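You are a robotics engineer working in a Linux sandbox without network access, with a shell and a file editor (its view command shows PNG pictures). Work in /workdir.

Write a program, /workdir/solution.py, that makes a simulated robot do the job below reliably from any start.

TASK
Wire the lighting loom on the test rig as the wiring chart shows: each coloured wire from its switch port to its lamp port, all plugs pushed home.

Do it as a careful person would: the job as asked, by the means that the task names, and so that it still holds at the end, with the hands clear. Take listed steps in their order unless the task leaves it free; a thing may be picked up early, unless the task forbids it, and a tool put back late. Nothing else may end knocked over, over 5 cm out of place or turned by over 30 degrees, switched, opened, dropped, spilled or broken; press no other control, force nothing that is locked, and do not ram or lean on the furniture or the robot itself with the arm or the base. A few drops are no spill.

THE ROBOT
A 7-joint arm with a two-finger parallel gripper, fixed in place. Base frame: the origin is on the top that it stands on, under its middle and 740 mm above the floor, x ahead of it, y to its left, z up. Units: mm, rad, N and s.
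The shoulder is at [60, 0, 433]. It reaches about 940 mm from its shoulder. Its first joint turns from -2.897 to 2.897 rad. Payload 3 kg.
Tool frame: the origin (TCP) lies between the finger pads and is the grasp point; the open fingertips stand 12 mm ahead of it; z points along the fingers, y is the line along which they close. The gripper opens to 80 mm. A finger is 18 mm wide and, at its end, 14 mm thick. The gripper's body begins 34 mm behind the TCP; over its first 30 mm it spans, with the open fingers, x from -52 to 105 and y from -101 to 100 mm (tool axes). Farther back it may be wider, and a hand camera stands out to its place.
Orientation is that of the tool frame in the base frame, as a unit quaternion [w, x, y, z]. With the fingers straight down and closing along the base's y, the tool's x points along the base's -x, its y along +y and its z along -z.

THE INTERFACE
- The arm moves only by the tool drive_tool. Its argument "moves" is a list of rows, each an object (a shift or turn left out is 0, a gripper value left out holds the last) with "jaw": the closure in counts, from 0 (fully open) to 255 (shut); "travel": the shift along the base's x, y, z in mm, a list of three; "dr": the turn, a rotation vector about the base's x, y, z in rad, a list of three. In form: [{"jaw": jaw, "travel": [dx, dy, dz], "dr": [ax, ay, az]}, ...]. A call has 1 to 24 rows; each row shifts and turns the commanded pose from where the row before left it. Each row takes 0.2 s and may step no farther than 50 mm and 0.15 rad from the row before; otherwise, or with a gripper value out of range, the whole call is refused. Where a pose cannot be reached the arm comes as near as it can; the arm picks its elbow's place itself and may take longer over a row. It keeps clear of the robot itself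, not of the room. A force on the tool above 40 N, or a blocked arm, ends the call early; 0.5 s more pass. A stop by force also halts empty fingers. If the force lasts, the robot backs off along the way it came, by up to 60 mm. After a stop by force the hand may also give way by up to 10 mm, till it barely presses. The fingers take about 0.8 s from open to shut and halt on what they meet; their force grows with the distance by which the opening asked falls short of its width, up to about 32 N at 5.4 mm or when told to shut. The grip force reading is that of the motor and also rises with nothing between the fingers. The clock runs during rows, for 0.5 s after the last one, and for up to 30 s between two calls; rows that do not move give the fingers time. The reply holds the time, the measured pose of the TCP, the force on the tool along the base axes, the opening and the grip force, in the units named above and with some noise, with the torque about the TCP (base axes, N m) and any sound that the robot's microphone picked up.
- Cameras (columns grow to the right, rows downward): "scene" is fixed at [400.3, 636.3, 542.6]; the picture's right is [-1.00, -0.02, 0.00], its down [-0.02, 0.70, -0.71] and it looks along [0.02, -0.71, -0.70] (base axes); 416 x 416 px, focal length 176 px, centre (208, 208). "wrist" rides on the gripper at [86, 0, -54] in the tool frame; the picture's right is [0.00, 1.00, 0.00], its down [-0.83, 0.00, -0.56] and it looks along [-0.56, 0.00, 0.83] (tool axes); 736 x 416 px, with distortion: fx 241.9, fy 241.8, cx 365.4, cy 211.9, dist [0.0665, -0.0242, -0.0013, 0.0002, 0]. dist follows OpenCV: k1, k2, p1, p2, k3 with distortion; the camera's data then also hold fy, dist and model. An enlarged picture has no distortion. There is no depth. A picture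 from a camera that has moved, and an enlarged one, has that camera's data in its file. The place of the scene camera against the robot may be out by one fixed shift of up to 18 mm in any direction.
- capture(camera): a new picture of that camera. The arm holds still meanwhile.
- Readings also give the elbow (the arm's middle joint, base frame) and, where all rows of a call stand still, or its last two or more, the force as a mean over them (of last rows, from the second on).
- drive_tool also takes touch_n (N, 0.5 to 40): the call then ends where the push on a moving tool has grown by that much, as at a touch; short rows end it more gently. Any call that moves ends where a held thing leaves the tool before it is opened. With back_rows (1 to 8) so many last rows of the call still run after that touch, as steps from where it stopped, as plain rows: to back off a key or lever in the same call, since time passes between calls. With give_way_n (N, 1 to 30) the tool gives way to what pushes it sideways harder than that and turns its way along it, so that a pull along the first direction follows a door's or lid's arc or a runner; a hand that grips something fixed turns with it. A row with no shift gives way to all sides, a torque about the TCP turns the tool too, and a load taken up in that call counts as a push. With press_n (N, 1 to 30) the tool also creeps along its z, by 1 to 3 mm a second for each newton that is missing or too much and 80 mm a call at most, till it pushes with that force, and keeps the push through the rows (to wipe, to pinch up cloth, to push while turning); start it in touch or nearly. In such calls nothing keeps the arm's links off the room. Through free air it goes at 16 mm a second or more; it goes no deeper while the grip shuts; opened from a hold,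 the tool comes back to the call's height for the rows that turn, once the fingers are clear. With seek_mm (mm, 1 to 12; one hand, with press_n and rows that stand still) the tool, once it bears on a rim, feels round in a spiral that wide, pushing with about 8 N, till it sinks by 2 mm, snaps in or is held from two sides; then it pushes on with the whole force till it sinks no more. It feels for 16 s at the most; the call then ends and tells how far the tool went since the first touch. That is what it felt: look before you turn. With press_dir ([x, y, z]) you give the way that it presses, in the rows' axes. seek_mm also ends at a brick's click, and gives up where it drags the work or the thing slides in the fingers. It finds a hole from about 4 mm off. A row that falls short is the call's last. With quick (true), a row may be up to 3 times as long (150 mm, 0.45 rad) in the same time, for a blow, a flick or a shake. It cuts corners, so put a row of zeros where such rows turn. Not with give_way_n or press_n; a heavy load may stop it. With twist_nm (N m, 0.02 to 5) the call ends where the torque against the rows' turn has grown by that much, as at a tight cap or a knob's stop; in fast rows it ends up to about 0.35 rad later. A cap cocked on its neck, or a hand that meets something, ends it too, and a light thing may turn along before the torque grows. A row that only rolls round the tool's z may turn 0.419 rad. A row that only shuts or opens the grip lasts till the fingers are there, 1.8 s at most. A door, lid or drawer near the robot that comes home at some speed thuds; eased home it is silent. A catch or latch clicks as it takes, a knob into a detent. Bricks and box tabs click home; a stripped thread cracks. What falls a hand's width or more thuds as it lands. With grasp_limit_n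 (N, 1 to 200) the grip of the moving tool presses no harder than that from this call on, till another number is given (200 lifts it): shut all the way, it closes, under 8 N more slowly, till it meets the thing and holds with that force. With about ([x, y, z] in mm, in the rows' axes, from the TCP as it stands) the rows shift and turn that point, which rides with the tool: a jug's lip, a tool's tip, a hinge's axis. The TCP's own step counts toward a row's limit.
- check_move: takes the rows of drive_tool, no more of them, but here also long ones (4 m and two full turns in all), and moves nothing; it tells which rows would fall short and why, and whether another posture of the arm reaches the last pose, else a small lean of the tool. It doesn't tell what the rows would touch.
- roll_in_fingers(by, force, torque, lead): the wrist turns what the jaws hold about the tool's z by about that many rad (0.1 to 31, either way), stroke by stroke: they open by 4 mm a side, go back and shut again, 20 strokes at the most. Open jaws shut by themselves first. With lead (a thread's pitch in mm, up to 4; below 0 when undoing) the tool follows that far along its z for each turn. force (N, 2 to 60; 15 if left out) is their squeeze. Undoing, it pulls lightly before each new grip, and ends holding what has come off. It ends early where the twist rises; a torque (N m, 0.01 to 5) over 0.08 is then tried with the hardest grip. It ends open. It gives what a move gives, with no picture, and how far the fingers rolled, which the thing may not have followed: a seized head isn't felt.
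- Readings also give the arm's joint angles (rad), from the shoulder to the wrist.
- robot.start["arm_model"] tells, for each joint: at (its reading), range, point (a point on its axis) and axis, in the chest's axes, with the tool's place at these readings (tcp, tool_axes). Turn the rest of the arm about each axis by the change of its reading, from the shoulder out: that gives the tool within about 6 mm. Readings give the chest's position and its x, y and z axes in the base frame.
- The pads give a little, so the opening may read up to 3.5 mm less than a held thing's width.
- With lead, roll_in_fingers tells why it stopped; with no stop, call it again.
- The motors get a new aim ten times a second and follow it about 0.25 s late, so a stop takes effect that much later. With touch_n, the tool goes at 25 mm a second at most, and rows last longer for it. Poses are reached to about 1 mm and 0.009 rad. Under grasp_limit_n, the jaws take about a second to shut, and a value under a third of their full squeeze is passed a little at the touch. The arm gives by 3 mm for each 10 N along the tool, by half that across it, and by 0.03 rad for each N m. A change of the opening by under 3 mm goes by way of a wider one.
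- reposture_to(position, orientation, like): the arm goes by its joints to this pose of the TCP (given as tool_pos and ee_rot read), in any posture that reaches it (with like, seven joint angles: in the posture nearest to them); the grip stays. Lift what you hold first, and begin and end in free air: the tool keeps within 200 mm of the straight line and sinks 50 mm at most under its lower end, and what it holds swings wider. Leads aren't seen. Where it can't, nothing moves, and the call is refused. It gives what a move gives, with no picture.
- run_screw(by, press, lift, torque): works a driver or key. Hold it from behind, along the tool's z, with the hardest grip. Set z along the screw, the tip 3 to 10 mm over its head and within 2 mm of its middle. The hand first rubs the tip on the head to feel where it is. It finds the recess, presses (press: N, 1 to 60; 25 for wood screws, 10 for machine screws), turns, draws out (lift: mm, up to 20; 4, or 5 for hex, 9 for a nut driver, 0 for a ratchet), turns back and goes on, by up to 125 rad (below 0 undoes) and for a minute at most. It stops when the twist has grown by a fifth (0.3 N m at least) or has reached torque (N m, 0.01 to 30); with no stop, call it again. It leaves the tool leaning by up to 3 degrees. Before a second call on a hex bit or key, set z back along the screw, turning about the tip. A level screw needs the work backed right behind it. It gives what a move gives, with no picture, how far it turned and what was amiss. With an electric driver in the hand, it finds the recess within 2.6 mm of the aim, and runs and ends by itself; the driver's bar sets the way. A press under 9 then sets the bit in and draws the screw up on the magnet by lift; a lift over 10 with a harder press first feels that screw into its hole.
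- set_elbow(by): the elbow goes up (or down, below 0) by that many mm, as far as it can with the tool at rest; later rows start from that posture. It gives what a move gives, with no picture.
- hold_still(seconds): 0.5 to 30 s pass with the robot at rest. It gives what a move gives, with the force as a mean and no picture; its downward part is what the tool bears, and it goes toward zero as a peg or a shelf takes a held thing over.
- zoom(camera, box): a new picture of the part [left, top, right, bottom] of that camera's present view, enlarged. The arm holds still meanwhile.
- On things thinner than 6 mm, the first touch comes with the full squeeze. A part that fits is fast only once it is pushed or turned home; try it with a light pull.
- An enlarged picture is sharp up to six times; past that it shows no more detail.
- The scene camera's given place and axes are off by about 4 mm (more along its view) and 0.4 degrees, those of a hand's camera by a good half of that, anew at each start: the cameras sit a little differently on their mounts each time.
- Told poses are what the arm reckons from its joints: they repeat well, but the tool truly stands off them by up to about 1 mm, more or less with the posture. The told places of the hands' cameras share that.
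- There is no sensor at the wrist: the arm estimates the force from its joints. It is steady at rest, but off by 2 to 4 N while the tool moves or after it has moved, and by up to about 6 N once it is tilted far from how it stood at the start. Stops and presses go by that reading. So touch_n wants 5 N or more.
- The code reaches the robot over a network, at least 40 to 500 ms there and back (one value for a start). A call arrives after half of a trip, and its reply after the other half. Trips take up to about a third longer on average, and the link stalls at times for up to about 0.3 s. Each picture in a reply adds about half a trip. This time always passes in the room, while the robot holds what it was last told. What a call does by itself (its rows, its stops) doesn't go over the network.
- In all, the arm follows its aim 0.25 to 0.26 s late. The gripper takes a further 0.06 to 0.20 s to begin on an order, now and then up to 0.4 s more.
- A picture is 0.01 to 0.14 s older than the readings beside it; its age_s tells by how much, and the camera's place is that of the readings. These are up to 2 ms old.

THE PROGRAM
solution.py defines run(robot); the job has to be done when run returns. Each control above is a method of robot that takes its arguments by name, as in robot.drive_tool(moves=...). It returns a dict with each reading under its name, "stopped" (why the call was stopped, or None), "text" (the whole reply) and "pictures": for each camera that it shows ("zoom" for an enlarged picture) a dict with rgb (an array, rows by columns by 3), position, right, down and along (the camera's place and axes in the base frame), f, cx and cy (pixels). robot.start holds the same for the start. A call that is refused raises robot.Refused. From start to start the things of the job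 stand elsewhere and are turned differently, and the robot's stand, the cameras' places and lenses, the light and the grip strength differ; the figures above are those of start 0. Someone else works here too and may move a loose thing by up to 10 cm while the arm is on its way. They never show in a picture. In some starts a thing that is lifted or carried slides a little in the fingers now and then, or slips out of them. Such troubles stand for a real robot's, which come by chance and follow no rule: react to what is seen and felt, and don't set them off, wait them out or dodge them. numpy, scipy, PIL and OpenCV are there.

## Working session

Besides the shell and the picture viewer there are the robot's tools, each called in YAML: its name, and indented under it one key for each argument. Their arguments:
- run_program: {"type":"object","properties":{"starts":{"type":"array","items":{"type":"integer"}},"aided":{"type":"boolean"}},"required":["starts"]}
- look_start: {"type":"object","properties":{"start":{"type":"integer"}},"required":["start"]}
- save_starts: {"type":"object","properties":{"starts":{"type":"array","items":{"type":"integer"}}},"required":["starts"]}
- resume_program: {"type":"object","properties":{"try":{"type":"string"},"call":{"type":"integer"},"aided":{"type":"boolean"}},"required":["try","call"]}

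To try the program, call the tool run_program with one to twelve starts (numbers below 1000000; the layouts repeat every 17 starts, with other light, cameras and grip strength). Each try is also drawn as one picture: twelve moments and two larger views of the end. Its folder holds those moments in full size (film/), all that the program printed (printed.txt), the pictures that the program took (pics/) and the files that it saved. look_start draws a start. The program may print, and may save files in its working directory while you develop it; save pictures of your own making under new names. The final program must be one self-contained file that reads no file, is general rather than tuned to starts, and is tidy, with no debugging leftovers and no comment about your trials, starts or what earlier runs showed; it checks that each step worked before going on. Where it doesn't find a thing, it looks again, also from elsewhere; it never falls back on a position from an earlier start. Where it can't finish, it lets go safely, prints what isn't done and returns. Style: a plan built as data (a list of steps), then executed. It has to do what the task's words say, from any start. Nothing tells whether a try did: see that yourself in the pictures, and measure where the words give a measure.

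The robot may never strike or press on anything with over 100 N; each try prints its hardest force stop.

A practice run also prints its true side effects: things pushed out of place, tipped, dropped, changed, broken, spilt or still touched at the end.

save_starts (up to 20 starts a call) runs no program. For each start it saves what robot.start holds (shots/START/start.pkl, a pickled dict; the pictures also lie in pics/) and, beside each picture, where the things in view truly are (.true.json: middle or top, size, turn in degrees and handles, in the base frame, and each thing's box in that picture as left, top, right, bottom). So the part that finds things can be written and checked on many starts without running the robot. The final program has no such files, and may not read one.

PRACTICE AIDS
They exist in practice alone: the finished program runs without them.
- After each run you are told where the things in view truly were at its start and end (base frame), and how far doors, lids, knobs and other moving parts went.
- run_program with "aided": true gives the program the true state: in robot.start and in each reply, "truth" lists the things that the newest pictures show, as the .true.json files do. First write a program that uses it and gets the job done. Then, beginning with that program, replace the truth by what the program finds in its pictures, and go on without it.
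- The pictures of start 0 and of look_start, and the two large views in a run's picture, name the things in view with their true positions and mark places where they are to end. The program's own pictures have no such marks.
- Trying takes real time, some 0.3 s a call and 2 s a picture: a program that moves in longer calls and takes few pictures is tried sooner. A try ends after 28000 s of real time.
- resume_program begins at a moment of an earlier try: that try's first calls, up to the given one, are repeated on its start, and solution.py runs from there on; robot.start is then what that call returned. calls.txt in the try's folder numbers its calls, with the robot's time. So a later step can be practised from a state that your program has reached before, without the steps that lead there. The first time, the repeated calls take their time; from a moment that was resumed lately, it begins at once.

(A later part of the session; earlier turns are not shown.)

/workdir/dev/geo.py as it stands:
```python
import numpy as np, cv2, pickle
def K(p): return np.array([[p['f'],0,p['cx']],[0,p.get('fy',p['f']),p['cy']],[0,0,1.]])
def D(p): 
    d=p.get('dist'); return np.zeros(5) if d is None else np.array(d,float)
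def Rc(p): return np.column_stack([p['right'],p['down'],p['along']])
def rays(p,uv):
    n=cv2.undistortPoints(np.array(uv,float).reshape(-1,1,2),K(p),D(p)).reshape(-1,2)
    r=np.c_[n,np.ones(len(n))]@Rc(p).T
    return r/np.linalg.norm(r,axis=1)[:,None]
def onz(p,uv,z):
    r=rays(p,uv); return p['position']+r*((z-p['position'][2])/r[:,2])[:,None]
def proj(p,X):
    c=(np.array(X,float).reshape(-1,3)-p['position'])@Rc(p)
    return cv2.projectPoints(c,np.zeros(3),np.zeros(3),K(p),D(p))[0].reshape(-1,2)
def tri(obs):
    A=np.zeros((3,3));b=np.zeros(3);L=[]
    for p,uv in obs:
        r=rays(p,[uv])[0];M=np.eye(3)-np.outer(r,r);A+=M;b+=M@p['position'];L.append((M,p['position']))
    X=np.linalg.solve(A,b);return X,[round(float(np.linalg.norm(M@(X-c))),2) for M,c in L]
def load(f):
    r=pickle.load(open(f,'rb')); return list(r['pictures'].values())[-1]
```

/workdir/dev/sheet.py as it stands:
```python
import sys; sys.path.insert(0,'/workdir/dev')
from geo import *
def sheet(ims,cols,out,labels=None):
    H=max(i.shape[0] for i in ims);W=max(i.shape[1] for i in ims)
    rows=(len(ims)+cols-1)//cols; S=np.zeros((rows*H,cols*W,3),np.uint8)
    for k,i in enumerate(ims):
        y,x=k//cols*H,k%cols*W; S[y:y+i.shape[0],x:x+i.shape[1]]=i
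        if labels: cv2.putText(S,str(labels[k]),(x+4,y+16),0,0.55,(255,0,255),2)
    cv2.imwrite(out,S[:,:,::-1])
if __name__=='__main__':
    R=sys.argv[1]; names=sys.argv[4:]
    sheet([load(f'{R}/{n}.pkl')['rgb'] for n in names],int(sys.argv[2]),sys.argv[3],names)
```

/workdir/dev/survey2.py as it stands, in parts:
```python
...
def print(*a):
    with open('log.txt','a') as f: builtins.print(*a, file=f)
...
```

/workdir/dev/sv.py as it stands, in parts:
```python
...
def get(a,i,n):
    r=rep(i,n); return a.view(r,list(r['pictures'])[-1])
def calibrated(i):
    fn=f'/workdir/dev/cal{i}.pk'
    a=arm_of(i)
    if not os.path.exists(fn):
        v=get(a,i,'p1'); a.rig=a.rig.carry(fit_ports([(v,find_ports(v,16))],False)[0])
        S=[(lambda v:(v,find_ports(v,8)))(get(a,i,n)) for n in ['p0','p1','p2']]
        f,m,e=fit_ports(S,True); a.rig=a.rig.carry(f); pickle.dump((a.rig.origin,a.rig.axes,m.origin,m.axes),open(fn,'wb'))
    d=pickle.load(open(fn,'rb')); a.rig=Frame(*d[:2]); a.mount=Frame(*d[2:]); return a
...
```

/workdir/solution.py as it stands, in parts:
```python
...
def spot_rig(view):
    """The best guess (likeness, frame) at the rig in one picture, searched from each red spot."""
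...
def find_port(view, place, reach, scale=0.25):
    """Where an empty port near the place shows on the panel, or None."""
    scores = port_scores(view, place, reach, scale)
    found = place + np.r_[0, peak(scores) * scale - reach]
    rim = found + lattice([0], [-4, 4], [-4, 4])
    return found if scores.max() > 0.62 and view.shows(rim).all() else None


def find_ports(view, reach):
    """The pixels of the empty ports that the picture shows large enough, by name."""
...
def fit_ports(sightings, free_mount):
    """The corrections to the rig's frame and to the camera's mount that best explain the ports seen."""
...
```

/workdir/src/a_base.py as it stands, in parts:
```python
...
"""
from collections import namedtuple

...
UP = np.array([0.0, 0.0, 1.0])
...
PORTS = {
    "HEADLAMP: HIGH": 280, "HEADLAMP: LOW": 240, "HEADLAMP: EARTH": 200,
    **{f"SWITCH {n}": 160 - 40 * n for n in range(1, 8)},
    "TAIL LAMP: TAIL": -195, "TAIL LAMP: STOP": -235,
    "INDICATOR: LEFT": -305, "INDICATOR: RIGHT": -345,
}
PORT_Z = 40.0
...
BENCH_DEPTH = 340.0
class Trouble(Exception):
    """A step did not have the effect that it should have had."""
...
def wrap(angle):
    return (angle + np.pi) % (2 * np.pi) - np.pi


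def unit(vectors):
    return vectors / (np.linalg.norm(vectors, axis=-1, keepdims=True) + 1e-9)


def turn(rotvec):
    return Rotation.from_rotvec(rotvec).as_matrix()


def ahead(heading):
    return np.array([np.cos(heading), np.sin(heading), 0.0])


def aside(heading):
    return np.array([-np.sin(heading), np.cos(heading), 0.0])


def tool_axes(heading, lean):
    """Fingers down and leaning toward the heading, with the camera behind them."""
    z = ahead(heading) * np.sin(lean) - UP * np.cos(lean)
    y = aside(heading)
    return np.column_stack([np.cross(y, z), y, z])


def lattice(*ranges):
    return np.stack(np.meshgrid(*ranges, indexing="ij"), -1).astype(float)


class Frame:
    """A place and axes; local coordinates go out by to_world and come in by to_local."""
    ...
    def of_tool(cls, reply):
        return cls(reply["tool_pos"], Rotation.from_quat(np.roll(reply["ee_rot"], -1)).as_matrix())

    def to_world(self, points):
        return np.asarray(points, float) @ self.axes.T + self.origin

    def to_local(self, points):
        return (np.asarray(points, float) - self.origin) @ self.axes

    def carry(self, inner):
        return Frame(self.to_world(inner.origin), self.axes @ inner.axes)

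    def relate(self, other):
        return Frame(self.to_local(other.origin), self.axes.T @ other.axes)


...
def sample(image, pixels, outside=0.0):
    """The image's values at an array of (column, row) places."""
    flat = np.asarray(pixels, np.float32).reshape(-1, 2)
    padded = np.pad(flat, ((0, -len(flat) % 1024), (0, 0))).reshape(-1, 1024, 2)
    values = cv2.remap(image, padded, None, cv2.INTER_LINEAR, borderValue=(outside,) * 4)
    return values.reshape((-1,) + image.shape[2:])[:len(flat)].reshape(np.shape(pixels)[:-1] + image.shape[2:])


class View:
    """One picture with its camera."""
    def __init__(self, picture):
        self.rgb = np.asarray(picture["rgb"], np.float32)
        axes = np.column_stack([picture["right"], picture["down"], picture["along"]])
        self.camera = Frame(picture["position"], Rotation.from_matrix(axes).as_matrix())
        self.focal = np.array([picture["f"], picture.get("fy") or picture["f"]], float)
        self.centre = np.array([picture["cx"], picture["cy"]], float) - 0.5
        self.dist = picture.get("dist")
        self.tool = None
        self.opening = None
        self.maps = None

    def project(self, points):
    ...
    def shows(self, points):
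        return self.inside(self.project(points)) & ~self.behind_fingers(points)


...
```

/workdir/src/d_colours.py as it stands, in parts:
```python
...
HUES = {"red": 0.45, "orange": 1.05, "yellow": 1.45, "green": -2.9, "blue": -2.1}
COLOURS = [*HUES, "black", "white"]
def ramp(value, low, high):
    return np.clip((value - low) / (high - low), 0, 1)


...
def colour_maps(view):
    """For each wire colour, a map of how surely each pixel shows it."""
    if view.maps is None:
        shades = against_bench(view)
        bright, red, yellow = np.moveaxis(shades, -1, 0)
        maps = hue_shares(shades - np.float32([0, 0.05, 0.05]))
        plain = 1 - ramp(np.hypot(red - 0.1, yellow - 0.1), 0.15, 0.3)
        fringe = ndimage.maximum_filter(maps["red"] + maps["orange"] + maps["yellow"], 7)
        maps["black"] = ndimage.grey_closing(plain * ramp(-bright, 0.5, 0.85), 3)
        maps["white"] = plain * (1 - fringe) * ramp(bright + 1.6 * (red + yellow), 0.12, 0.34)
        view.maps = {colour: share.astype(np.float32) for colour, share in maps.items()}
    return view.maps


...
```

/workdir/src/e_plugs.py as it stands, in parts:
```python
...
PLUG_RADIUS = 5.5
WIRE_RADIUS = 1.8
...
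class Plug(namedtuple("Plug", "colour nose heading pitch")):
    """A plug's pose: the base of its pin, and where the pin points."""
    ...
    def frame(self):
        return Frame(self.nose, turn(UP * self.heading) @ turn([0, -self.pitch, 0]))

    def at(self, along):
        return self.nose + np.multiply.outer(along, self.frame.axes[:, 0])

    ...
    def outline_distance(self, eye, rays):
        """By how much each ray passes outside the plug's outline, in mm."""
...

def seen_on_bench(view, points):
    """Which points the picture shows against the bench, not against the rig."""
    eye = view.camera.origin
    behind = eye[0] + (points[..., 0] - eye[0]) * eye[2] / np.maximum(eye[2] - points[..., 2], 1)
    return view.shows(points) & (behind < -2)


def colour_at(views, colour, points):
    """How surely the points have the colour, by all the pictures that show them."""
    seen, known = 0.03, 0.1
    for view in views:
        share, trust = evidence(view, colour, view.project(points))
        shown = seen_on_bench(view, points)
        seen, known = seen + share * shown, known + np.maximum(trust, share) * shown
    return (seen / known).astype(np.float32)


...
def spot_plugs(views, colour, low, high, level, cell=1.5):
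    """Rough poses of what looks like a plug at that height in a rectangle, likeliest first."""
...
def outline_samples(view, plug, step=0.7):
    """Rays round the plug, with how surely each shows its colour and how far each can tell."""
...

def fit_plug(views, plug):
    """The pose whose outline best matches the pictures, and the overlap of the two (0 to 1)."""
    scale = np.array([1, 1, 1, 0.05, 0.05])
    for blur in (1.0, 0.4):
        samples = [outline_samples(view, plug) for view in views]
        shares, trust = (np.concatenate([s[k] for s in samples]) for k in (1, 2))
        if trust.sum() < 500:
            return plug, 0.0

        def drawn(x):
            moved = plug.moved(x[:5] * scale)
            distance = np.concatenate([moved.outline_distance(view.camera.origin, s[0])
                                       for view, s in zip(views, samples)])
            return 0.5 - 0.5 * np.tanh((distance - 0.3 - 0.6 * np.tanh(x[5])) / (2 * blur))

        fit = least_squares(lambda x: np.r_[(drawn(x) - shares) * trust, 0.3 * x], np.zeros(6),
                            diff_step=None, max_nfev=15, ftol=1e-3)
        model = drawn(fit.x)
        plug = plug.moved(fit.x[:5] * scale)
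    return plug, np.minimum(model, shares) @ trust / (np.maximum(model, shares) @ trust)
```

```bash
cd /workdir && python3 - <<'EOF'
p='/workdir/src/e_plugs.py'; s=open(p).read()
old=s[s.index("def seen_on_bench"):s.index("def colour_at")]
new='''def seen_on_bench(view, points):
    """Which points the picture shows against the bench, not against the rig or the robot's stand."""
    eye = view.camera.origin
    slope = (points - eye) / np.maximum(eye[2] - points[..., 2:], 1)
    ground = eye + slope * eye[2]
    plate = view.base.to_local(eye + slope * (eye[2] - 85))
    stand = (np.abs(plate[..., :2] - [-20, 50]) < 182).all(-1)
    stand |= np.linalg.norm(ground - view.base.origin, axis=-1) < 135
    return view.shows(points) & (ground[..., 0] < -2) & ~stand


'''
s=s.replace(old,new)
old=s[s.index("def fit_plug("):]
new='''def fit_plugs(views, plugs):
    """The poses whose outlines together best match the pictures, and the overlap of the two (0 to 1)."""
    def moved(x):
        return [plug.moved(change * [1, 1, 1, 0.05, 0.05]) for plug, change in zip(plugs, x[1:].reshape(-1, 5))]

    def drawn(x):
        distance = np.min([np.concatenate([plug.outline_distance(eye, rays) for eye, rays, *_ in samples])
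                           for plug in moved(x)], 0)
        return 0.5 - 0.5 * np.tanh((distance - 0.2 - 0.6 * np.tanh(x[0])) / (2 * blur))

    for blur in (1.0, 0.4):
        samples = [(view.camera.origin, *outline_samples(view, plug)) for view in views for plug in plugs]
        shares, trust = (np.concatenate([s[k] for s in samples]) for k in (2, 3))
        if trust.sum() < 500:
            return plugs, 0.0
        fit = least_squares(lambda x: np.r_[(drawn(x) - shares) * trust, 0.3 * x], np.zeros(1 + 5 * len(plugs)),
                            max_nfev=15, ftol=1e-3)
        model, plugs = drawn(fit.x), moved(fit.x)
    return plugs, np.minimum(model, shares) @ trust / (np.maximum(model, shares) @ trust + 1)


def find_plugs(views, colour, low, high, wanted):
    """Up to so many loose plugs of the colour within a rectangle, likeliest first."""
    found = []
    for level in (PLUG_RADIUS, 15, 25, 35):
        guesses = spot_plugs(views, colour, low, high, level)
        fits = [fit_plugs(views, [guess]) for guess in guesses]
        if len(guesses) > 1 and np.linalg.norm(guesses[0].at(-15) - guesses[1].at(-15)) < 20 and fits[0][1] < 0.8:
            fits.append(fit_plugs(views, guesses[:2]))
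        for plugs, overlap in sorted(fits, key=lambda fit: -fit[1]):
            for plug in plugs:
                new = all(np.linalg.norm(plug.at(-20) - other.at(-20)) > 9 for other in found)
                in_port = plug.nose[0] > -10 and plug.nose[2] > PORT_Z - 10
                if overlap > 0.62 and 1.5 < plug.at(-15)[2] < 60 and new and not in_port:
                    found.append(plug)
        if len(found) >= wanted:
            break
    return found[:wanted]


class Beads(namedtuple("Beads", "points radii colours")):
    """Wires and plugs as strings of balls."""

    def only(self, chosen):
        return Beads(*(field[chosen] for field in self))


def find_beads(views, middle, reach=85.0, cell=1.5):
    """The balls round a place that fit inside one colour in all the pictures."""
    span = np.arange(-reach, reach, cell)
    points = lattice(middle[0] + span[span < -middle[0] - 2], middle[1] + span, np.arange(WIRE_RADIUS, 50, cell))
    pixels = [view.project(points) for view in views]
    sizes = np.array([view.camera.to_local(points)[..., 2] / view.focal[0] for view in views])
    shown = np.array([view.shows(points) for view in views])
    on_bench = np.array([seen_on_bench(view, points) for view in views])
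    covered = np.all([sample(sum(colour_maps(view).values()), place[:, :, 0], 1.0) > 0.5
                      for view, place in zip(views, pixels)], 0)
    parts = []
    for colour in COLOURS:
        usable = shown if colour in HUES else on_bench
        depths = sizes * [sample(cv2.GaussianBlur(cv2.distanceTransform(
            np.uint8(colour_maps(view)[colour] > 0.5), cv2.DIST_L2, 5), (0, 0), 0.7), place)
            for view, place in zip(views, pixels)]
        room = np.where(usable, depths, 9).min(0) * (usable.sum(0) > 1)
        core = (room > 0.8) & (room > 0.85 * ndimage.maximum_filter(room, (5, 5, 9)))
        half_hidden = (usable * depths)[..., 0].max(0) * covered * (ndimage.maximum_filter(room.max(2), 9) < 0.8)
        core[..., 0] |= (half_hidden > 1.5) & (half_hidden < 3)
        radii = np.where(room[core] > 3.4, np.minimum(room[core], PLUG_RADIUS), WIRE_RADIUS)
        parts.append((points[core], radii, np.full(len(radii), colour)))
    return Beads(*map(np.concatenate, zip(*parts)))


'''
s=s.replace(old,new); open(p,'w').write(s)
p='/workdir/src/a_base.py'; s=open(p).read()
s=s.replace("        self.tool = None\n","        self.base = None\n        self.tool = None\n"); open(p,'w').write(s)
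p='/workdir/src/d_colours.py'; s=open(p).read()
s=s.replace("ramp(bright + 1.6 * (red + yellow), 0.12, 0.34)","ramp(0.6 * bright + 1.6 * (red + yellow), 0.1, 0.3)"); open(p,'w').write(s)
EOF
cat > src/h_arm.py <<'EOF'
# ---------------------------------------------------------------- the arm

class Arm:
    """The robot's controls, in the rig's frame."""

    def __init__(self, robot):
        self.robot = robot
        self.reply = robot.start
        self.rig = Frame.level(0, 0, 0)
        self.mount = Frame.level(0, 0, 0)
        self.order = Frame.of_tool(robot.start)
        self.tool_from_camera = View(robot.start["pictures"]["wrist"]).camera.relate(self.order)
        self.clicked = False

    @property
    def tool(self):
        return self.rig.relate(Frame.of_tool(self.reply))

    @property
    def aim(self):
        return self.rig.relate(self.order)

    @property
    def force(self):
        return np.array(self.reply["ft_force"]) @ self.rig.axes

    @property
    def opening(self):
        return self.reply["opening"]

    def rows_to(self, poses, step, swing):
        rows, last = [], self.order
        for pose in map(self.rig.carry, poses):
            shift = pose.origin - last.origin
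            twist = Rotation.from_matrix(pose.axes @ last.axes.T).as_rotvec()
            count = int(max(np.linalg.norm(shift) / step, np.linalg.norm(twist) / swing)) + 1
            rows += [{"travel": (shift / count).tolist(), "dr": (twist / count).tolist()} for _ in range(count)]
            last = pose
        return rows

    def reaches(self, *poses):
        try:
            return "short" not in self.robot.check_move(moves=self.rows_to(poses, 1000.0, 4.0))["text"]
        except self.robot.Refused:
            return False

    def drive(self, rows, **options):
        self.reply = self.robot.drive_tool(moves=rows, **options)
        self.clicked |= "click" in str(self.reply.get("heard", ""))
        if self.reply["stopped"] or self.reply.get("heard"): log("   !", self.reply["stopped"], self.reply.get("heard"), self.tool.origin, self.force)  #dbg
        return not self.reply["stopped"]

    def move(self, *poses, step=35.0, gap=None, rest=0, **options):
        """Drives through the poses; tells whether it got to the last one without a stop."""
        rows = self.rows_to(poses, step, min(0.12, step / 150)) + [{"travel": [0, 0, 0]} for _ in range(rest)]
        if gap is not None:
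            rows[0]["jaw"] = int(round(255 * (1 - gap / 80)))
        for first in range(0, len(rows), 24):
            if not self.drive(rows[first:first + 24], **options):
                self.order = Frame.of_tool(self.reply)
                return False
        self.order = self.rig.carry(poses[-1])
        return True

    def go(self, *poses, **options):
        """A move through free air, which has to arrive."""
        if not self.move(*poses, **options) or np.linalg.norm(self.tool.origin - poses[-1].origin) > 6:
            raise Trouble("the hand did not get where it was sent")

    def set_gap(self, gap):
        self.drive([{"jaw": int(round(255 * (1 - gap / 80)))}])

    def view(self, reply, name):
        view = View(reply["pictures"][name])
        view.base, view.camera = self.rig.relate(Frame.level(0, 0, 0)), self.rig.relate(view.camera)
        view.tool, view.opening = view.camera.carry(self.tool_from_camera), self.opening
        view.camera = view.camera.carry(self.mount)
        keep(view, name)  #dbg
        return view

    def look(self):
        return self.view(self.robot.capture(camera="wrist"), "wrist")

    def look_closely(self, points):
        """An enlarged picture of the points."""
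        wide = View(self.robot.start["pictures"]["wrist"])
        wide.camera = self.tool.carry(self.tool_from_camera.relate(self.mount))
        pixels = np.clip(wide.project(points), 0, wide.rgb.shape[1::-1]).reshape(-1, 2)
        box = [int(edge) for edge in (*pixels.min(0), *pixels.max(0))]
        return self.view(self.robot.zoom(camera="wrist", box=box), "zoom")


EOF
cat > dev/lib.py <<'EOF'
import glob,pickle,sys,json,os,time
def log(*a): print(*a)
def keep(*a): pass
for _f in sorted(glob.glob('/workdir/src/[a-y]_*.py')):
    exec(compile(open(_f).read(),_f,'exec'))
sys.path.insert(0,'/workdir/dev')
from sheet import sheet
np.set_printoptions(precision=2,suppress=True,linewidth=200)
PAL=dict(red=(255,0,0),orange=(255,140,0),yellow=(255,255,0),green=(0,200,0),blue=(0,60,255),black=(0,0,0),white=(255,255,255))
def paint(v):
    m=colour_maps(v); im=np.full(v.rgb.shape,128.)
    for c in m: im+=m[c][...,None]*(np.array(PAL[c])-128.)
    return im.clip(0,255).astype(np.uint8)
def rundir(r): return r if '/' in r else glob.glob('/workdir/runs/%03d_start%s'%(int(r.split(':')[0]),r.split(':')[1]))[0]
def loadv(run,n):
    run=rundir(run); d=pickle.load(open(f'{run}/v{n:03d}.pk','rb')); v=View.__new__(View)
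    for k,x in d.items(): setattr(v,k,Frame(*x) if k in('camera','tool','base') else x)
    v.rgb=cv2.imdecode(d['rgb'],1).astype(np.float32); v.maps=None; return v
def topview(v,mid,reach=85,s=4,z=5):
    sp=np.arange(-reach,reach,1/s); return sample(v.rgb,v.project(lattice(mid[0]+sp,mid[1]+sp,[z])[:,:,0])).astype(np.uint8).copy()
def drawbeads(B,mid,reach=85,s=4):
    im=np.full((2*reach*s,2*reach*s,3),128,np.uint8); done=[]
    for k in np.argsort(B.points[:,2]):
        p=B.points[k]; cv2.circle(im,(int((p[1]-mid[1]+reach)*s),int((p[0]-mid[0]+reach)*s)),int(B.radii[k]*s),PAL[B.colours[k]],-1)
    for p in B.points:
        if all(np.linalg.norm(p-q)>14 for q in done):
            done.append(p); cv2.putText(im,'%d'%round(p[2]),(int((p[1]-mid[1]+reach)*s)+6,int((p[0]-mid[0]+reach)*s)),0,.45,(255,0,255),1)
    return im
EOF
cat > dev/t10.py <<'EOF'
from sv import *
for i in map(int,sys.argv[1:]):
    a=calibrated(i); V=[get(a,i,n) for n in ['t0','t1','t2']]
    t=time.time(); out=[]; P=[]
    for c in COLOURS:
        for p in find_plugs(V,c,(-320,-480),(0,480),2):
            out.append(f'{c[:3]}({p.nose[0]:.0f},{p.nose[1]:.0f},{p.at(-15)[2]:.0f},{np.degrees(p.heading):.0f})'); P.append(tuple(p))
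    print(i,len(out),round(time.time()-t),' '.join(out)); pickle.dump(P,open(f'plugs{i}.pk','wb'))
EOF
cd dev; export OMP_NUM_THREADS=1; python3 t10.py 0 1 2 3 4 5 6 7 8 & python3 t10.py 9 10 11 12 13 14 15 16; wait
```

```text
9 14 6 red(-34,-231,4,14) red(-44,-191,4,14) ora(-44,-338,4,6) ora(-50,-296,4,7) yel(-93,-45,4,-19) yel(-79,-5,4,-20) gre(-51,-131,4,17) gre(-63,-91,4,17) blu(-142,269,3,33) blu(-129,230,4,29) bla(-38,204,3,6) bla(-30,163,3,11) whi(-50,41,6,-29) whi(-30,79,6,-24)
10 14 6 red(-111,-213,5,-14) red(-99,-184,5,-11) ora(-58,-272,6,3) ora(-55,-314,5,3) yel(-44,-33,5,8) yel(-49,8,5,8) gre(-65,-118,5,7) gre(-73,-77,5,11) blu(-114,276,5,10) blu(-109,235,6,10) bla(-38,212,4,-27) bla(-57,175,4,-27) whi(-112,36,6,5) whi(-115,78,6,5)
11 14 6 red(-92,-226,4,3) red(-99,-184,4,14) ora(-79,-301,4,-18) ora(-91,-342,4,-21) yel(-49,1,5,16) yel(-45,-41,5,5) gre(-107,-94,5,29) gre(-96,-131,5,27) blu(-101,257,6,-2) blu(-104,215,5,-3) bla(-63,163,5,-13) bla(-72,122,5,-13) whi(-85,47,6,21) whi(-101,86,6,26)
12 14 7 red(-38,-215,6,-6) red(-34,-173,7,-6) ora(-80,-314,7,-17) ora(-91,-355,6,-17) yel(-81,-56,7,-2) yel(-84,-31,7,1) gre(-92,-103,7,-10) gre(-99,-145,7,-10) blu(-59,274,7,30) blu(-35,238,7,29) bla(-119,156,7,-7) bla(-119,114,6,-2) whi(-66,81,8,24) whi(-54,45,8,19)
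13 14 5 red(-44,-165,3,-12) red(-47,-207,3,-12) ora(-77,-303,3,-8) ora(-82,-346,3,-7) yel(-63,-19,4,-17) yel(-51,22,4,-17) gre(-58,-110,3,15) gre(-73,-70,3,13) blu(-149,202,5,-10) blu(-131,239,5,-17) bla(-31,207,3,-12) bla(-43,166,3,-13) whi(-127,23,5,-20) whi(-113,62,5,-20)
14 14 6 red(-141,-196,4,35) red(-165,-162,4,35) ora(-58,-266,4,8) ora(-52,-308,4,7) yel(-66,-17,5,-26) yel(-97,-52,5,-15) gre(-88,-133,5,-1) gre(-87,-91,5,-1) blu(-59,259,4,-1) blu(-61,217,4,-2) bla(-114,161,4,-10) bla(-121,120,4,-10) whi(-50,77,6,14) whi(-57,117,6,17)
15 14 6 red(-33,-226,6,19) red(-46,-187,6,19) ora(-115,-309,6,19) ora(-129,-269,6,20) yel(-33,-29,7,22) yel(-49,10,7,22) gre(-111,-130,6,23) gre(-126,-91,6,22) blu(-152,205,6,38) blu(-176,238,7,29) bla(-45,226,6,-26) bla(-64,189,6,-27) whi(-112,28,8,-24) whi(-95,67,9,-24)
16 14 6 red(-72,-205,4,-7) red(-67,-163,4,-7) ora(-43,-297,3,-0) ora(-42,-339,3,-1) yel(-77,-29,4,-16) yel(-60,8,5,-21) gre(-151,-24,4,14) gre(-141,-65,4,14) blu(-38,265,5,-15) blu(-55,225,5,-24) bla(-62,180,4,-29) bla(-81,142,4,-32) whi(-102,56,6,6) whi(-109,97,6,4)
0 14 6 red(-56,-213,5,-0) red(-57,-169,5,4) ora(-77,-344,5,-31) ora(-60,-305,5,-23) yel(-59,-47,5,-2) yel(-58,-5,5,-2) gre(-96,-122,5,10) gre(-103,-80,5,10) blu(-38,276,5,20) blu(-51,317,5,20) bla(-32,184,4,2) bla(-31,142,4,2) whi(-78,28,6,-17) whi(-66,69,7,-16)
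1 14 7 red(-49,-216,4,16) red(-63,-175,4,17) ora(-183,-253,4,7) ora(-178,-204,4,2) yel(-93,-34,5,9) yel(-104,6,5,16) gre(-90,-94,4,4) gre(-87,-133,4,-4) blu(-136,269,5,27) blu(-120,232,5,24) bla(-122,162,4,5) bla(-118,121,4,0) whi(-53,169,7,-1) whi(-53,126,7,-2)
2 14 6 red(-87,-229,8,-16) red(-75,-189,7,-16) ora(-65,-278,8,-16) ora(-76,-319,8,-17) yel(-84,12,8,-4) yel(-109,-28,8,-6) gre(-60,-85,7,-28) gre(-66,-126,7,-24) blu(-76,305,6,19) blu(-64,264,7,19) bla(-63,190,6,24) bla(-48,151,6,25) whi(-53,99,9,22) whi(-39,59,9,22)
3 14 7 red(-188,-103,8,-3) red(-144,-63,8,3) ora(-72,-283,6,-5) ora(-68,-241,7,-5) yel(-50,-51,7,25) yel(-68,-13,8,26) gre(-76,-146,7,-29) gre(-98,-101,8,11) blu(-60,273,8,27) blu(-78,311,8,27) bla(-27,161,7,9) bla(-41,201,7,16) whi(-51,115,9,5) whi(-52,73,9,-2)
4 14 5 red(-82,-213,4,-35) red(-58,-178,4,-35) ora(-101,-290,4,16) ora(-89,-331,4,16) yel(-34,-46,4,15) yel(-44,-6,4,15) gre(-129,-129,4,-6) gre(-124,-88,4,-8) blu(-188,161,4,5) blu(-189,117,4,26) bla(-29,199,4,-36) bla(-54,165,3,-36) whi(-46,115,6,-6) whi(-51,73,6,-4)
5 14 6 red(-139,-113,5,1) red(-153,-85,5,-3) ora(-122,-255,5,-14) ora(-131,-296,5,-14) yel(-100,7,5,14) yel(-101,-36,5,3) gre(-37,-92,5,10) gre(-30,-134,4,10) blu(-58,244,5,12) blu(-66,285,6,11) bla(-111,170,4,-7) bla(-130,145,4,0) whi(-47,55,7,-13) whi(-43,98,7,-7)
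6 14 5 red(-60,-187,3,-6) red(-64,-229,3,-7) ora(-70,-332,3,-21) ora(-56,-292,3,-20) yel(-75,-18,3,-12) yel(-98,2,4,-15) gre(-69,-136,3,-27) gre(-68,-102,3,-43) blu(-62,257,3,8) blu(-57,215,3,9) bla(-99,162,2,18) bla(-84,123,2,18) whi(-88,27,4,-4) whi(-84,68,5,5)
7 14 7 red(-90,-201,5,-36) red(-66,-167,5,-34) ora(-153,-306,5,13) ora(-163,-265,5,13) yel(-55,18,6,-28) yel(-77,-17,6,-25) gre(-76,-65,5,-12) gre(-86,-74,6,-9) blu(-157,197,6,-0) blu(-157,239,6,-1) bla(-160,113,5,-18) bla(-160,67,5,-6) whi(-61,68,7,-33) whi(-39,103,8,-33)
8 14 6 red(-58,-186,7,-5) red(-46,-228,7,-4) ora(-63,-353,6,-20) ora(-50,-312,6,-19) yel(-68,-41,7,28) yel(-80,-0,8,33) gre(-89,-123,7,23) gre(-126,-114,8,12) blu(-74,249,8,-24) blu(-92,211,8,-26) bla(-120,160,8,6) bla(-115,118,7,6) whi(-45,86,9,-9) whi(-36,127,9,-10)
```

```bash
cd /workdir && cat > src/g_grips.py <<'EOF'
# ---------------------------------------------------------------- choosing a grip

LEAN = 0.3              # keeps the gripper's body off the lamps when the plug is home
FINGER = 14.0           # a finger's thickness
HOVER = 13.5            # a wire above this height can be brushed aside

# The hand's corners in the tool's frame: body, camera and the box opposite.
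HAND = np.vstack([lattice([-18, 18], [-100, 100], [-34]).reshape(-1, 3),
                  lattice([-27, 27], [-100, 100], [-60]).reshape(-1, 3),
                  lattice([-52, 105], [-45, 45], [-56]).reshape(-1, 3),
                  lattice([-9, 9], [-27, 27], [12]).reshape(-1, 3)])

Grip = namedtuple("Grip", "cost pose heading lean gap entry width")


def clears_rig(pose):
    return pose.to_world(HAND)[:, 0].max() < -4


def tip_drop(lean):
    """How far the fingertips reach below the TCP."""
    return 12 * np.cos(lean) + 9 * abs(np.sin(lean))


def finger_overlap(beads, place, heading, lean, half_width):
    """By how much each bead reaches into the fingers' outline, and where it lies from their middle."""
    offset = beads.points - place[..., None, :]
    along = offset @ ahead(heading) + offset[..., 2] * np.tan(lean)
    across = np.abs(offset @ aside(heading))
    return beads.radii + np.minimum(9.5 - np.abs(along), half_width - across), along, across


def way_in(beads, place, heading, lean):
    """The nearest sideways offset at which shut fingers pass the hovering wires, and its cost."""
    span = np.arange(-48, 49, 4)
    offsets = lattice(span, span, [0]).reshape(-1, 3)
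    near = beads.only(np.linalg.norm(beads.points - place, axis=1) < 90)
    near = near._replace(points=near.points * [1, 1, 0] + UP * place[2])
    overlap = finger_overlap(near, place + offsets, heading, 0.0, FINGER)[0].max(1, initial=-9)
    room = -4 - Frame(place, tool_axes(heading, lean)).to_world(HAND)[:, 0].max()
    costs = 0.06 * np.linalg.norm(offsets, axis=1) + 20 * ramp(overlap, -4, 1) + 99 * (offsets[:, 0] > room)
    return offsets[costs.argmin()], costs.min()


def rate_grip(beads, target, width, heading, lean, gap, cost):
    """The grip on a thing of that width, with the cost of whatever is in the fingers' way added."""
    place = np.r_[target[:2], max(tip_drop(lean) + 0.6, target[2] + 7.5)]
    low = beads.points[:, 2] < HOVER
    overlap, along, across = finger_overlap(beads, place, heading, lean, gap / 2 + FINGER)
    tips = place[2] - tip_drop(lean) + np.clip(along + 8, 0, 18) * np.sin(lean)
    rise = np.maximum(beads.points[:, 2] + beads.radii - tips, 0)
    hindrance = np.where(rise > 5, 25, rise * (0.6 + 4 * abs(lean)) + 4 * (across < gap / 2 - 1) * (rise > 0))
    cost += (hindrance * ramp(overlap, -2, 1))[low].max(initial=0)
    entry = None
    if (finger_overlap(beads, place, heading, 0.0, gap / 2 + FINGER)[0][~low] > -4).any():
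        entry, detour = way_in(beads.only(~low), place, heading, lean)
        cost += 0.5 + detour
    return Grip(cost, Frame(place, tool_axes(heading, lean)), heading, lean, gap, entry, width)


def apart_from(beads, plug):
    """The beads that are not the plug, its pin or the first stretch of its wire."""
    local = plug.frame.to_local(beads.points)
    along, across = local[:, 0], np.abs(local[:, 1])
    own = (beads.colours == plug.colour) & (along > -48) & (along < 6) & (across < 6.5) & (np.abs(local[:, 2]) < 10)
    pin = np.isin(beads.colours, ["black", "white"]) & (along > -2) & (along < PIN + 2) & (across < 3)
    return beads.only(~own & ~(pin & (local[:, 2] < 6)))


def plug_grips(plug, beads):
    """Grips on the plug's body. With the full lean it can go straight on to its port."""
    beads = apart_from(beads, plug)
    full = np.clip(LEAN + plug.pitch * (abs(plug.pitch) > 0.08), 0.0, 0.36)
    for lean, along, skew in itertools.product((full, 0.0), (-21, -16, -10), (0, 0.15, -0.15, 0.3, -0.3, 0.45, -0.45)):
        heading = wrap(plug.heading + skew)
        for slack, shift in ((9, 0), (5, 0), (9, 2), (9, -2)):
            target = plug.at(along) + shift * aside(heading)
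            cost = 3 * (lean != full) + 0.2 * (along + 21) + 5 * abs(skew) + 0.3 * (slack < 9) + 0.2 * abs(shift)
            if clears_rig(Frame(target, tool_axes(heading, lean))):
                yield rate_grip(beads, target, 2 * PLUG_RADIUS, heading, lean, 11 + slack + 24 * abs(skew), cost)


def wire_grips(plug, beads):
    """Grips on the wire behind the plug, to draw it out of a crowd."""
    own = (beads.colours == plug.colour) & (beads.radii < 3)
    point, course = plug.at(-40), -plug.frame.axes[:, 0]
    for length in range(8, 72, 8):
        near = own & (np.linalg.norm(beads.points - point - 8 * course, axis=1) < 5)
        step = beads.points[near].mean(0) - point if near.any() else 8 * course
        point, course = point + step, unit(course + unit(step))
        heading = np.arctan2(-course[1], -course[0])
        itself = own & (np.linalg.norm(np.cross(beads.points - point, course), axis=1) < 5)
        if near.any() and length > 8 and clears_rig(Frame(point, tool_axes(heading, 0.0))):
            yield rate_grip(beads.only(~itself), point, 2 * WIRE_RADIUS, heading, 0.0, 12, 7 + 0.03 * length)


def free_place(plug, beads):
    """A pose on the bench near the plug where the fingers have room on both sides."""
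    local = plug.frame.to_local(beads.points)
    beads = apart_from(beads.only((beads.colours != plug.colour) | (np.abs(local[:, 1]) > 8 - 0.05 * local[:, 0])), plug)
    span = np.arange(-52, 53, 4)
    noses = lattice(plug.at(-15)[0] + 15 + span, plug.at(-15)[1] + span, [PLUG_RADIUS]).reshape(-1, 3)
    noses = np.clip(noses, [-260, -300, 0], [-30, 360, 9])
    offset = beads.points[::2] - noses[:, None] + [15, 0, 0]
    overlap = beads.radii[::2] + np.minimum(30 - np.abs(offset[..., 0]), 26 - np.abs(offset[..., 1]))
    weights = np.where(beads.points[::2, 2] < HOVER + 5, 1.0, 0.6)
    costs = (weights * np.maximum(overlap + 4, 0)).max(1, initial=0)
    return Plug(plug.colour, noses[(costs + 0.05 * np.linalg.norm(noses - plug.nose, axis=1)).argmin()], 0.0, 0.0)


EOF
sed -i 's/^from collections import namedtuple/import itertools\nfrom collections import namedtuple/' src/a_base.py
cat > src/j_work.py <<'EOF'
# ---------------------------------------------------------------- the work

TRAVEL_Z = 80.0         # the fingertips pass over plugged wires at this height of the TCP


def upright(x, y, z, heading=0.0, lean=0.0):
    return Frame([x, y, z], tool_axes(heading, lean))


def at_height(pose, z):
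    return Frame([*pose.origin[:2], z], pose.axes)


def shifted(pose, shift):
    return Frame(pose.origin + shift, pose.axes)


def port_place(port):
    return np.array([0.0, PORTS[port], PORT_Z])


class Fitter:
    """Does the steps, and remembers where the plugs were last seen."""

    def __init__(self, robot):
        self.arm = Arm(robot)
        self.loose = {}

    # -- getting ready

    def find_rig(self):
        arm = self.arm
        start = arm.robot.start
        likeness, arm.rig = max(spot_rig(View(start["pictures"]["scene"])), spot_rig(arm.view(start, "wrist")),
                                key=lambda guess: guess[0])
        arm.move(at_height(arm.aim, 430))
        arm.go(upright(-200, -70, 430), upright(-200, -70, 300, lean=0.15), rest=1)
        likeness, correction = spot_rig(arm.look())
        arm.rig = arm.rig.carry(correction)

    def measure_rig(self):
        arm = self.arm
        arm.go(upright(-130, 0, 130, lean=0.35), rest=2)
        view = arm.look()
        arm.rig = arm.rig.carry(fit_ports([(view, find_ports(view, 16))], False)[0])
        sightings = []
        for pose in (upright(-70, 0, 110, lean=0.55), upright(-110, -230, 130, lean=0.25),
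                     upright(-100, -60, 120, 0.6, 0.35), upright(-45, 0, 120, lean=-0.05),
                     upright(-100, 60, 120, -0.6, 0.35), upright(-110, 220, 120, lean=0.35)):
            arm.move(pose, rest=2)
            view = arm.look()
            sightings.append((view, find_ports(view, 8)))
        correction, mount, error = fit_ports([s for s in sightings if s[1]], True)
        log("calib", correction.origin, mount.origin, error)  #dbg
        arm.rig, arm.mount = arm.rig.carry(correction), arm.mount.carry(mount)

    def rise(self):
        if self.arm.aim.origin[2] < TRAVEL_Z - 1:
            self.arm.move(at_height(self.arm.aim, TRAVEL_Z), step=20)

    def looks_from(self, poses):
        self.rise()
        views = []
        for pose in poses:
            self.arm.move(pose, gap=80, rest=2)
            views.append(self.arm.look())
        return views

    def survey(self):
        views = self.looks_from([upright(x, y, 190, lean=-0.25)
                                 for x, y in ((-120, 280), (-170, 150), (-120, 20), (-170, -110), (-120, -240))])
        for colour in COLOURS:
            self.loose[colour] = find_plugs(views, colour, (-BENCH_DEPTH, -480), (0, 480), 2)
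            log(colour, *map(show, self.loose[colour]))  #dbg

    # -- one plug

    def inspect(self, plug):
        """The plug as it lies now, seen from close by, and all that lies round it."""
        middle = plug.at(-15)
        x, y = min(middle[0] + 45, -32), max(middle[1], -235)
        views = self.looks_from([upright(x + dx, y + dy, 105, lean=-0.15) for dx, dy in ((0, 60), (-65, 0), (0, -60))])
        found = find_plugs(views, plug.colour, middle - 130, middle + 130, len(self.loose[plug.colour]))
        log("inspect", *map(show, found))  #dbg
        if not found:
            raise Trouble(f"the {plug.colour} plug is not where it was")
        self.loose[plug.colour] = found
        return views, found

    def choose_grip(self, plug, beads):
        grips = sorted([*plug_grips(plug, beads), *wire_grips(plug, beads)], key=lambda grip: grip.cost)
        refused = set()
        for grip in grips:
            kind = (round(grip.heading, 1), grip.lean, grip.width)
            if kind not in refused and self.arm.reaches(at_height(grip.pose, TRAVEL_Z), grip.pose):
                return grip
            refused.add(kind)
        raise Trouble(f"the {plug.colour} plug is out of reach")

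    def take(self, plug, grip):
        """Grips as planned; tells how far above the planned height the fingers stopped."""
        arm = self.arm
        log("grip", "cost %.1f" % grip.cost, plug.frame.to_local(grip.pose.origin), "skew %.2f lean %.2f" % (grip.heading - plug.heading, grip.lean), grip.gap, grip.entry, grip.width)  #dbg
        over = at_height(grip.pose, plug.at(-15)[2] + PLUG_RADIUS + 1.5 + tip_drop(grip.lean))
        entry = over if grip.entry is None else shifted(over, grip.entry)
        arm.go(at_height(entry, TRAVEL_Z), gap=grip.gap if grip.entry is None else 1, rest=1)
        (seen,), overlap = fit_plugs([arm.look()], [plug])
        log("  recheck", overlap, plug.frame.to_local(seen.nose))  #dbg
        if overlap < 0.5:
            raise Trouble(f"the {plug.colour} plug has moved")
        arm.go(entry, step=15)
        if grip.entry is not None:
            arm.go(over, step=6)
            arm.set_gap(grip.gap)
        f0 = arm.force  #dbg
        arm.move(grip.pose, step=3, touch_n=9, rest=1)
        log("  down", arm.tool.origin - grip.pose.origin, arm.force - f0)  #dbg
        arm.look_closely(arm.tool.to_world(HELD_VIEW))  #dbg
        arm.set_gap(0)
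        arm.look_closely(arm.tool.to_world(HELD_VIEW))  #dbg
        log("  shut", arm.opening, arm.tool.origin - grip.pose.origin, arm.force - f0)  #dbg
        held = arm.tool.relate(plug._replace(heading=grip.heading).frame)
        if grip.width > 5:
            held.origin[1] = 0
        return held

    def put_down(self, held, place):
        arm = self.arm
        pose = at_height(place.frame.carry(held.relate(Frame.level(0, 0, 0))), arm.aim.origin[2])
        arm.move(shifted(arm.aim, 20 * UP), shifted(pose, 20 * UP), step=10)
        arm.move(pose, step=5, touch_n=9)
        arm.set_gap(arm.opening + 9)
        self.rise()

    def push_home(self, held, port):
        arm = self.arm
        self.rise()
        hand = held.relate(Frame.level(0, 0, 0))
        for roll in (0, -0.15, -0.3, -0.45):
            home = Frame(port_place(port), turn([roll, 0, 0])).carry(hand)
            front = shifted(home, [-PIN - 12, 0, 0])
            if arm.reaches(at_height(shifted(front, [-10, 0, 0]), TRAVEL_Z), front, home):
                break
        log("  roll", roll, arm.opening)  #dbg
        arm.go(at_height(shifted(front, [-10, 0, 0]), TRAVEL_Z), step=20)
        arm.look_closely(arm.tool.to_world(HELD_VIEW))  #dbg
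        arm.go(front, step=10, rest=2)
        view = arm.look_closely(arm.tool.to_world(HELD_VIEW))
        log("  front", arm.opening, arm.tool.origin - front.origin, arm.force, [(PORTS[n], (find_port(view, port_place(n), 4) - port_place(n))[1:]) for n in find_ports(view, 4)])  #dbg
        arm.clicked = False
        arm.move(shifted(home, [4, 0, 0]), step=2, touch_n=22)
        log("  pushed", arm.clicked, arm.tool.origin - home.origin, arm.force, arm.opening)  #dbg
        arm.look_closely(arm.tool.to_world(HELD_VIEW))  #dbg
        if not arm.clicked:
            arm.move(front, step=5)
            return False
        arm.move(shifted(arm.tool, [-0.5, 0, 0]))
        arm.set_gap(19)
        arm.move(at_height(shifted(arm.aim, [-8, 0, 0]), TRAVEL_Z), step=12)
        return True

    def connect(self, colour, port):
        log("=====", colour, port, self.arm.reply["t"])  #dbg
        side = 1 if PORTS[port] == max(PORTS[p] for c, *ps in CHART if c == colour for p in ps) else -1
        for attempt in range(4):
            try:
                views, found = self.inspect(max(self.loose[colour], key=lambda p: side * p.nose[1]))
                plug = max(found, key=lambda p: side * p.nose[1])
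                beads = find_beads(views, plug.at(-25))
                grip = self.choose_grip(plug, beads)
                if abs(plug.pitch) < 0.08 and plug.at(-15)[2] < 8:
                    plug = plug._replace(nose=np.r_[plug.nose[:2], PLUG_RADIUS], pitch=0.0)
                held = self.take(plug, grip)
                if grip.lean > 0.1 and 9.3 < self.arm.opening < 11.3:
                    if self.push_home(held, port):
                        self.loose[colour] = [p for p in found if np.linalg.norm(p.nose[:2] - plug.nose[:2]) > 1]
                        return
                    self.rise()
                    self.arm.move(at_height(grip.pose, TRAVEL_Z), grip.pose, step=20)
                self.put_down(held, free_place(plug, beads))
            except Trouble as trouble:
                log("TROUBLE", trouble)  #dbg
                self.survey()


HELD_VIEW = lattice([-22, 30], [-42, 42], [10])
CHART = [("yellow", "SWITCH 3", "TAIL LAMP: TAIL"), ("white", "SWITCH 4", "HEADLAMP: LOW"), ("green", "SWITCH 5", "INDICATOR: LEFT"),
         ("black", "SWITCH 1", "HEADLAMP: EARTH"), ("red", "SWITCH 6", "TAIL LAMP: STOP"), ("blue", "SWITCH 2", "HEADLAMP: HIGH"), ("orange", "SWITCH 7", "INDICATOR: RIGHT")]


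def run(robot):
    fitter = Fitter(robot)
    fitter.find_rig()
    fitter.measure_rig()
    fitter.survey()
    for colour, *ports in CHART:
        for port in ports:
            if fitter.loose[colour]:
                fitter.connect(colour, port)
    fitter.survey()
EOF
cat > dev/dbg.py <<'EOF'


import pickle as _pk
np.set_printoptions(precision=1, suppress=True, linewidth=200)
_N = [0]
def log(*a):
    with open('log.txt', 'a') as f: print(f'[{_N[0]}]', *[round(float(x), 2) if isinstance(x, (float, np.floating)) else x for x in a], file=f)
def show(p): return '%s(%.0f,%.0f,%.1f h%.0f p%.2f)' % (p.colour[:3], p.nose[0], p.nose[1], p.at(-15)[2], np.degrees(p.heading), p.pitch)
def keep(v, name):
    _N[0] += 1
    d = {k: (x.origin, x.axes) if isinstance(x, Frame) else x for k, x in vars(v).items()}
    d['rgb'] = cv2.imencode('.png', v.rgb.astype(np.uint8), [cv2.IMWRITE_PNG_COMPRESSION, 1])[1]
    _pk.dump(d, open('v%03d.pk' % _N[0], 'wb'))
EOF
cat > build.sh <<'EOF'
#!/bin/bash
cd /workdir
if [ "$1" = final ]; then cat src/[a-y]_*.py | grep -v '#dbg$' > solution.py; else cat src/[a-y]_*.py dev/dbg.py $1 > solution.py; fi
python3 -c "import ast;ast.parse(open('solution.py').read())"; wc -l solution.py
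EOF
chmod +x build.sh; ./build.sh
cat >> dev/lib.py <<'EOF'
def show(p): return '%s(%.0f,%.0f,%.1f h%.0f p%.2f)' % (p.colour[:3], p.nose[0], p.nose[1], p.at(-15)[2], np.degrees(p.heading), p.pitch)
EOF
cat > dev/t11.py <<'EOF'
from sv import *
ims=[]
for i,c in [(7,'black'),(7,'green'),(4,'black')]:
    a=calibrated(i); V=[get(a,i,n) for n in ['t0','t1','t2']]
    P=[Plug(*p) for p in pickle.load(open(f'plugs{i}.pk','rb')) if p[0]==c]; p=P[0]; m=p.at(-25)
    t=time.time(); B=find_beads(V,m); print(time.time()-t,len(B.points))
    ims+=[topview(V[1],m,s=3),drawbeads(B,m,s=3)]
    for p in P:
        t=time.time(); G=sorted([*plug_grips(p,B),*wire_grips(p,B)],key=lambda g:g.cost); print(show(p),time.time()-t,show(free_place(p,B)))
        for g in G[:2]: print('  ',round(g.cost,1),p.frame.to_local(g.pose.origin),round(g.heading-p.heading,2),g[3:])
sheet(ims,4,'/workdir/pics/s.png')
EOF
cd dev; python3 t11.py
```

```text
959 solution.py
0.7673768997192383 867
bla(-160,113,5.0 h-18 p0.00) 0.03262472152709961 bla(-139,158,5.5 h0 p0.00)
   4.9 [-21.     0.     9.74] -0.15 (np.float64(0.3), 19.6, None, 11.0)
   5.0 [-21.3   -1.98   9.74] -0.15 (np.float64(0.3), 23.6, None, 11.0)
bla(-160,67,5.1 h-6 p0.01) 0.029676198959350586 bla(-140,21,5.5 h0 p0.00)
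   5.7 [-20.9   0.    7.6] 0.0 (0.0, 20, None, 11.0)
   6.0 [-20.9   0.    7.6] 0.0 (0.0, 16, None, 11.0)
0.6801180839538574 486
gre(-76,-65,5.5 h-12 p0.02) 0.028360366821289062 gre(-48,-66,5.5 h0 p0.00)
   10.7 [-70.31   0.03   8.46] 0.0 (0.0, 12, None, 3.6)
   10.9 [-80.31   0.2    8.7 ] -0.01 (0.0, 12, None, 3.6)
gre(-86,-74,5.8 h-9 p0.03) 0.027840375900268555 gre(-62,-103,5.5 h0 p0.00)
   9.5 [-63.21  -0.18   8.2 ] 0.0 (0.0, 12, None, 3.6)
   10.2 [-55.12  -0.19   7.97] 0.01 (0.0, 12, None, 3.6)
0.5236103534698486 251
bla(-29,199,3.6 h-36 p0.03) 0.012073040008544922 bla(-30,216,5.5 h0 p0.00)
   2.2 [-20.71  -0.    11.28] 0.45 (np.float64(0.3), 30.8, None, 11.0)
   2.6 [-20.71  -0.    11.28] 0.45 (np.float64(0.3), 26.8, None, 11.0)
bla(-54,165,3.5 h-36 p0.03) 0.015900135040283203 bla(-55,166,5.5 h0 p0.00)
   0.0 [-20.68   0.    11.42] 0.0 (np.float64(0.3), 20, None, 11.0)
   0.3 [-20.68   0.    11.42] 0.0 (np.float64(0.3), 16, None, 11.0)
```

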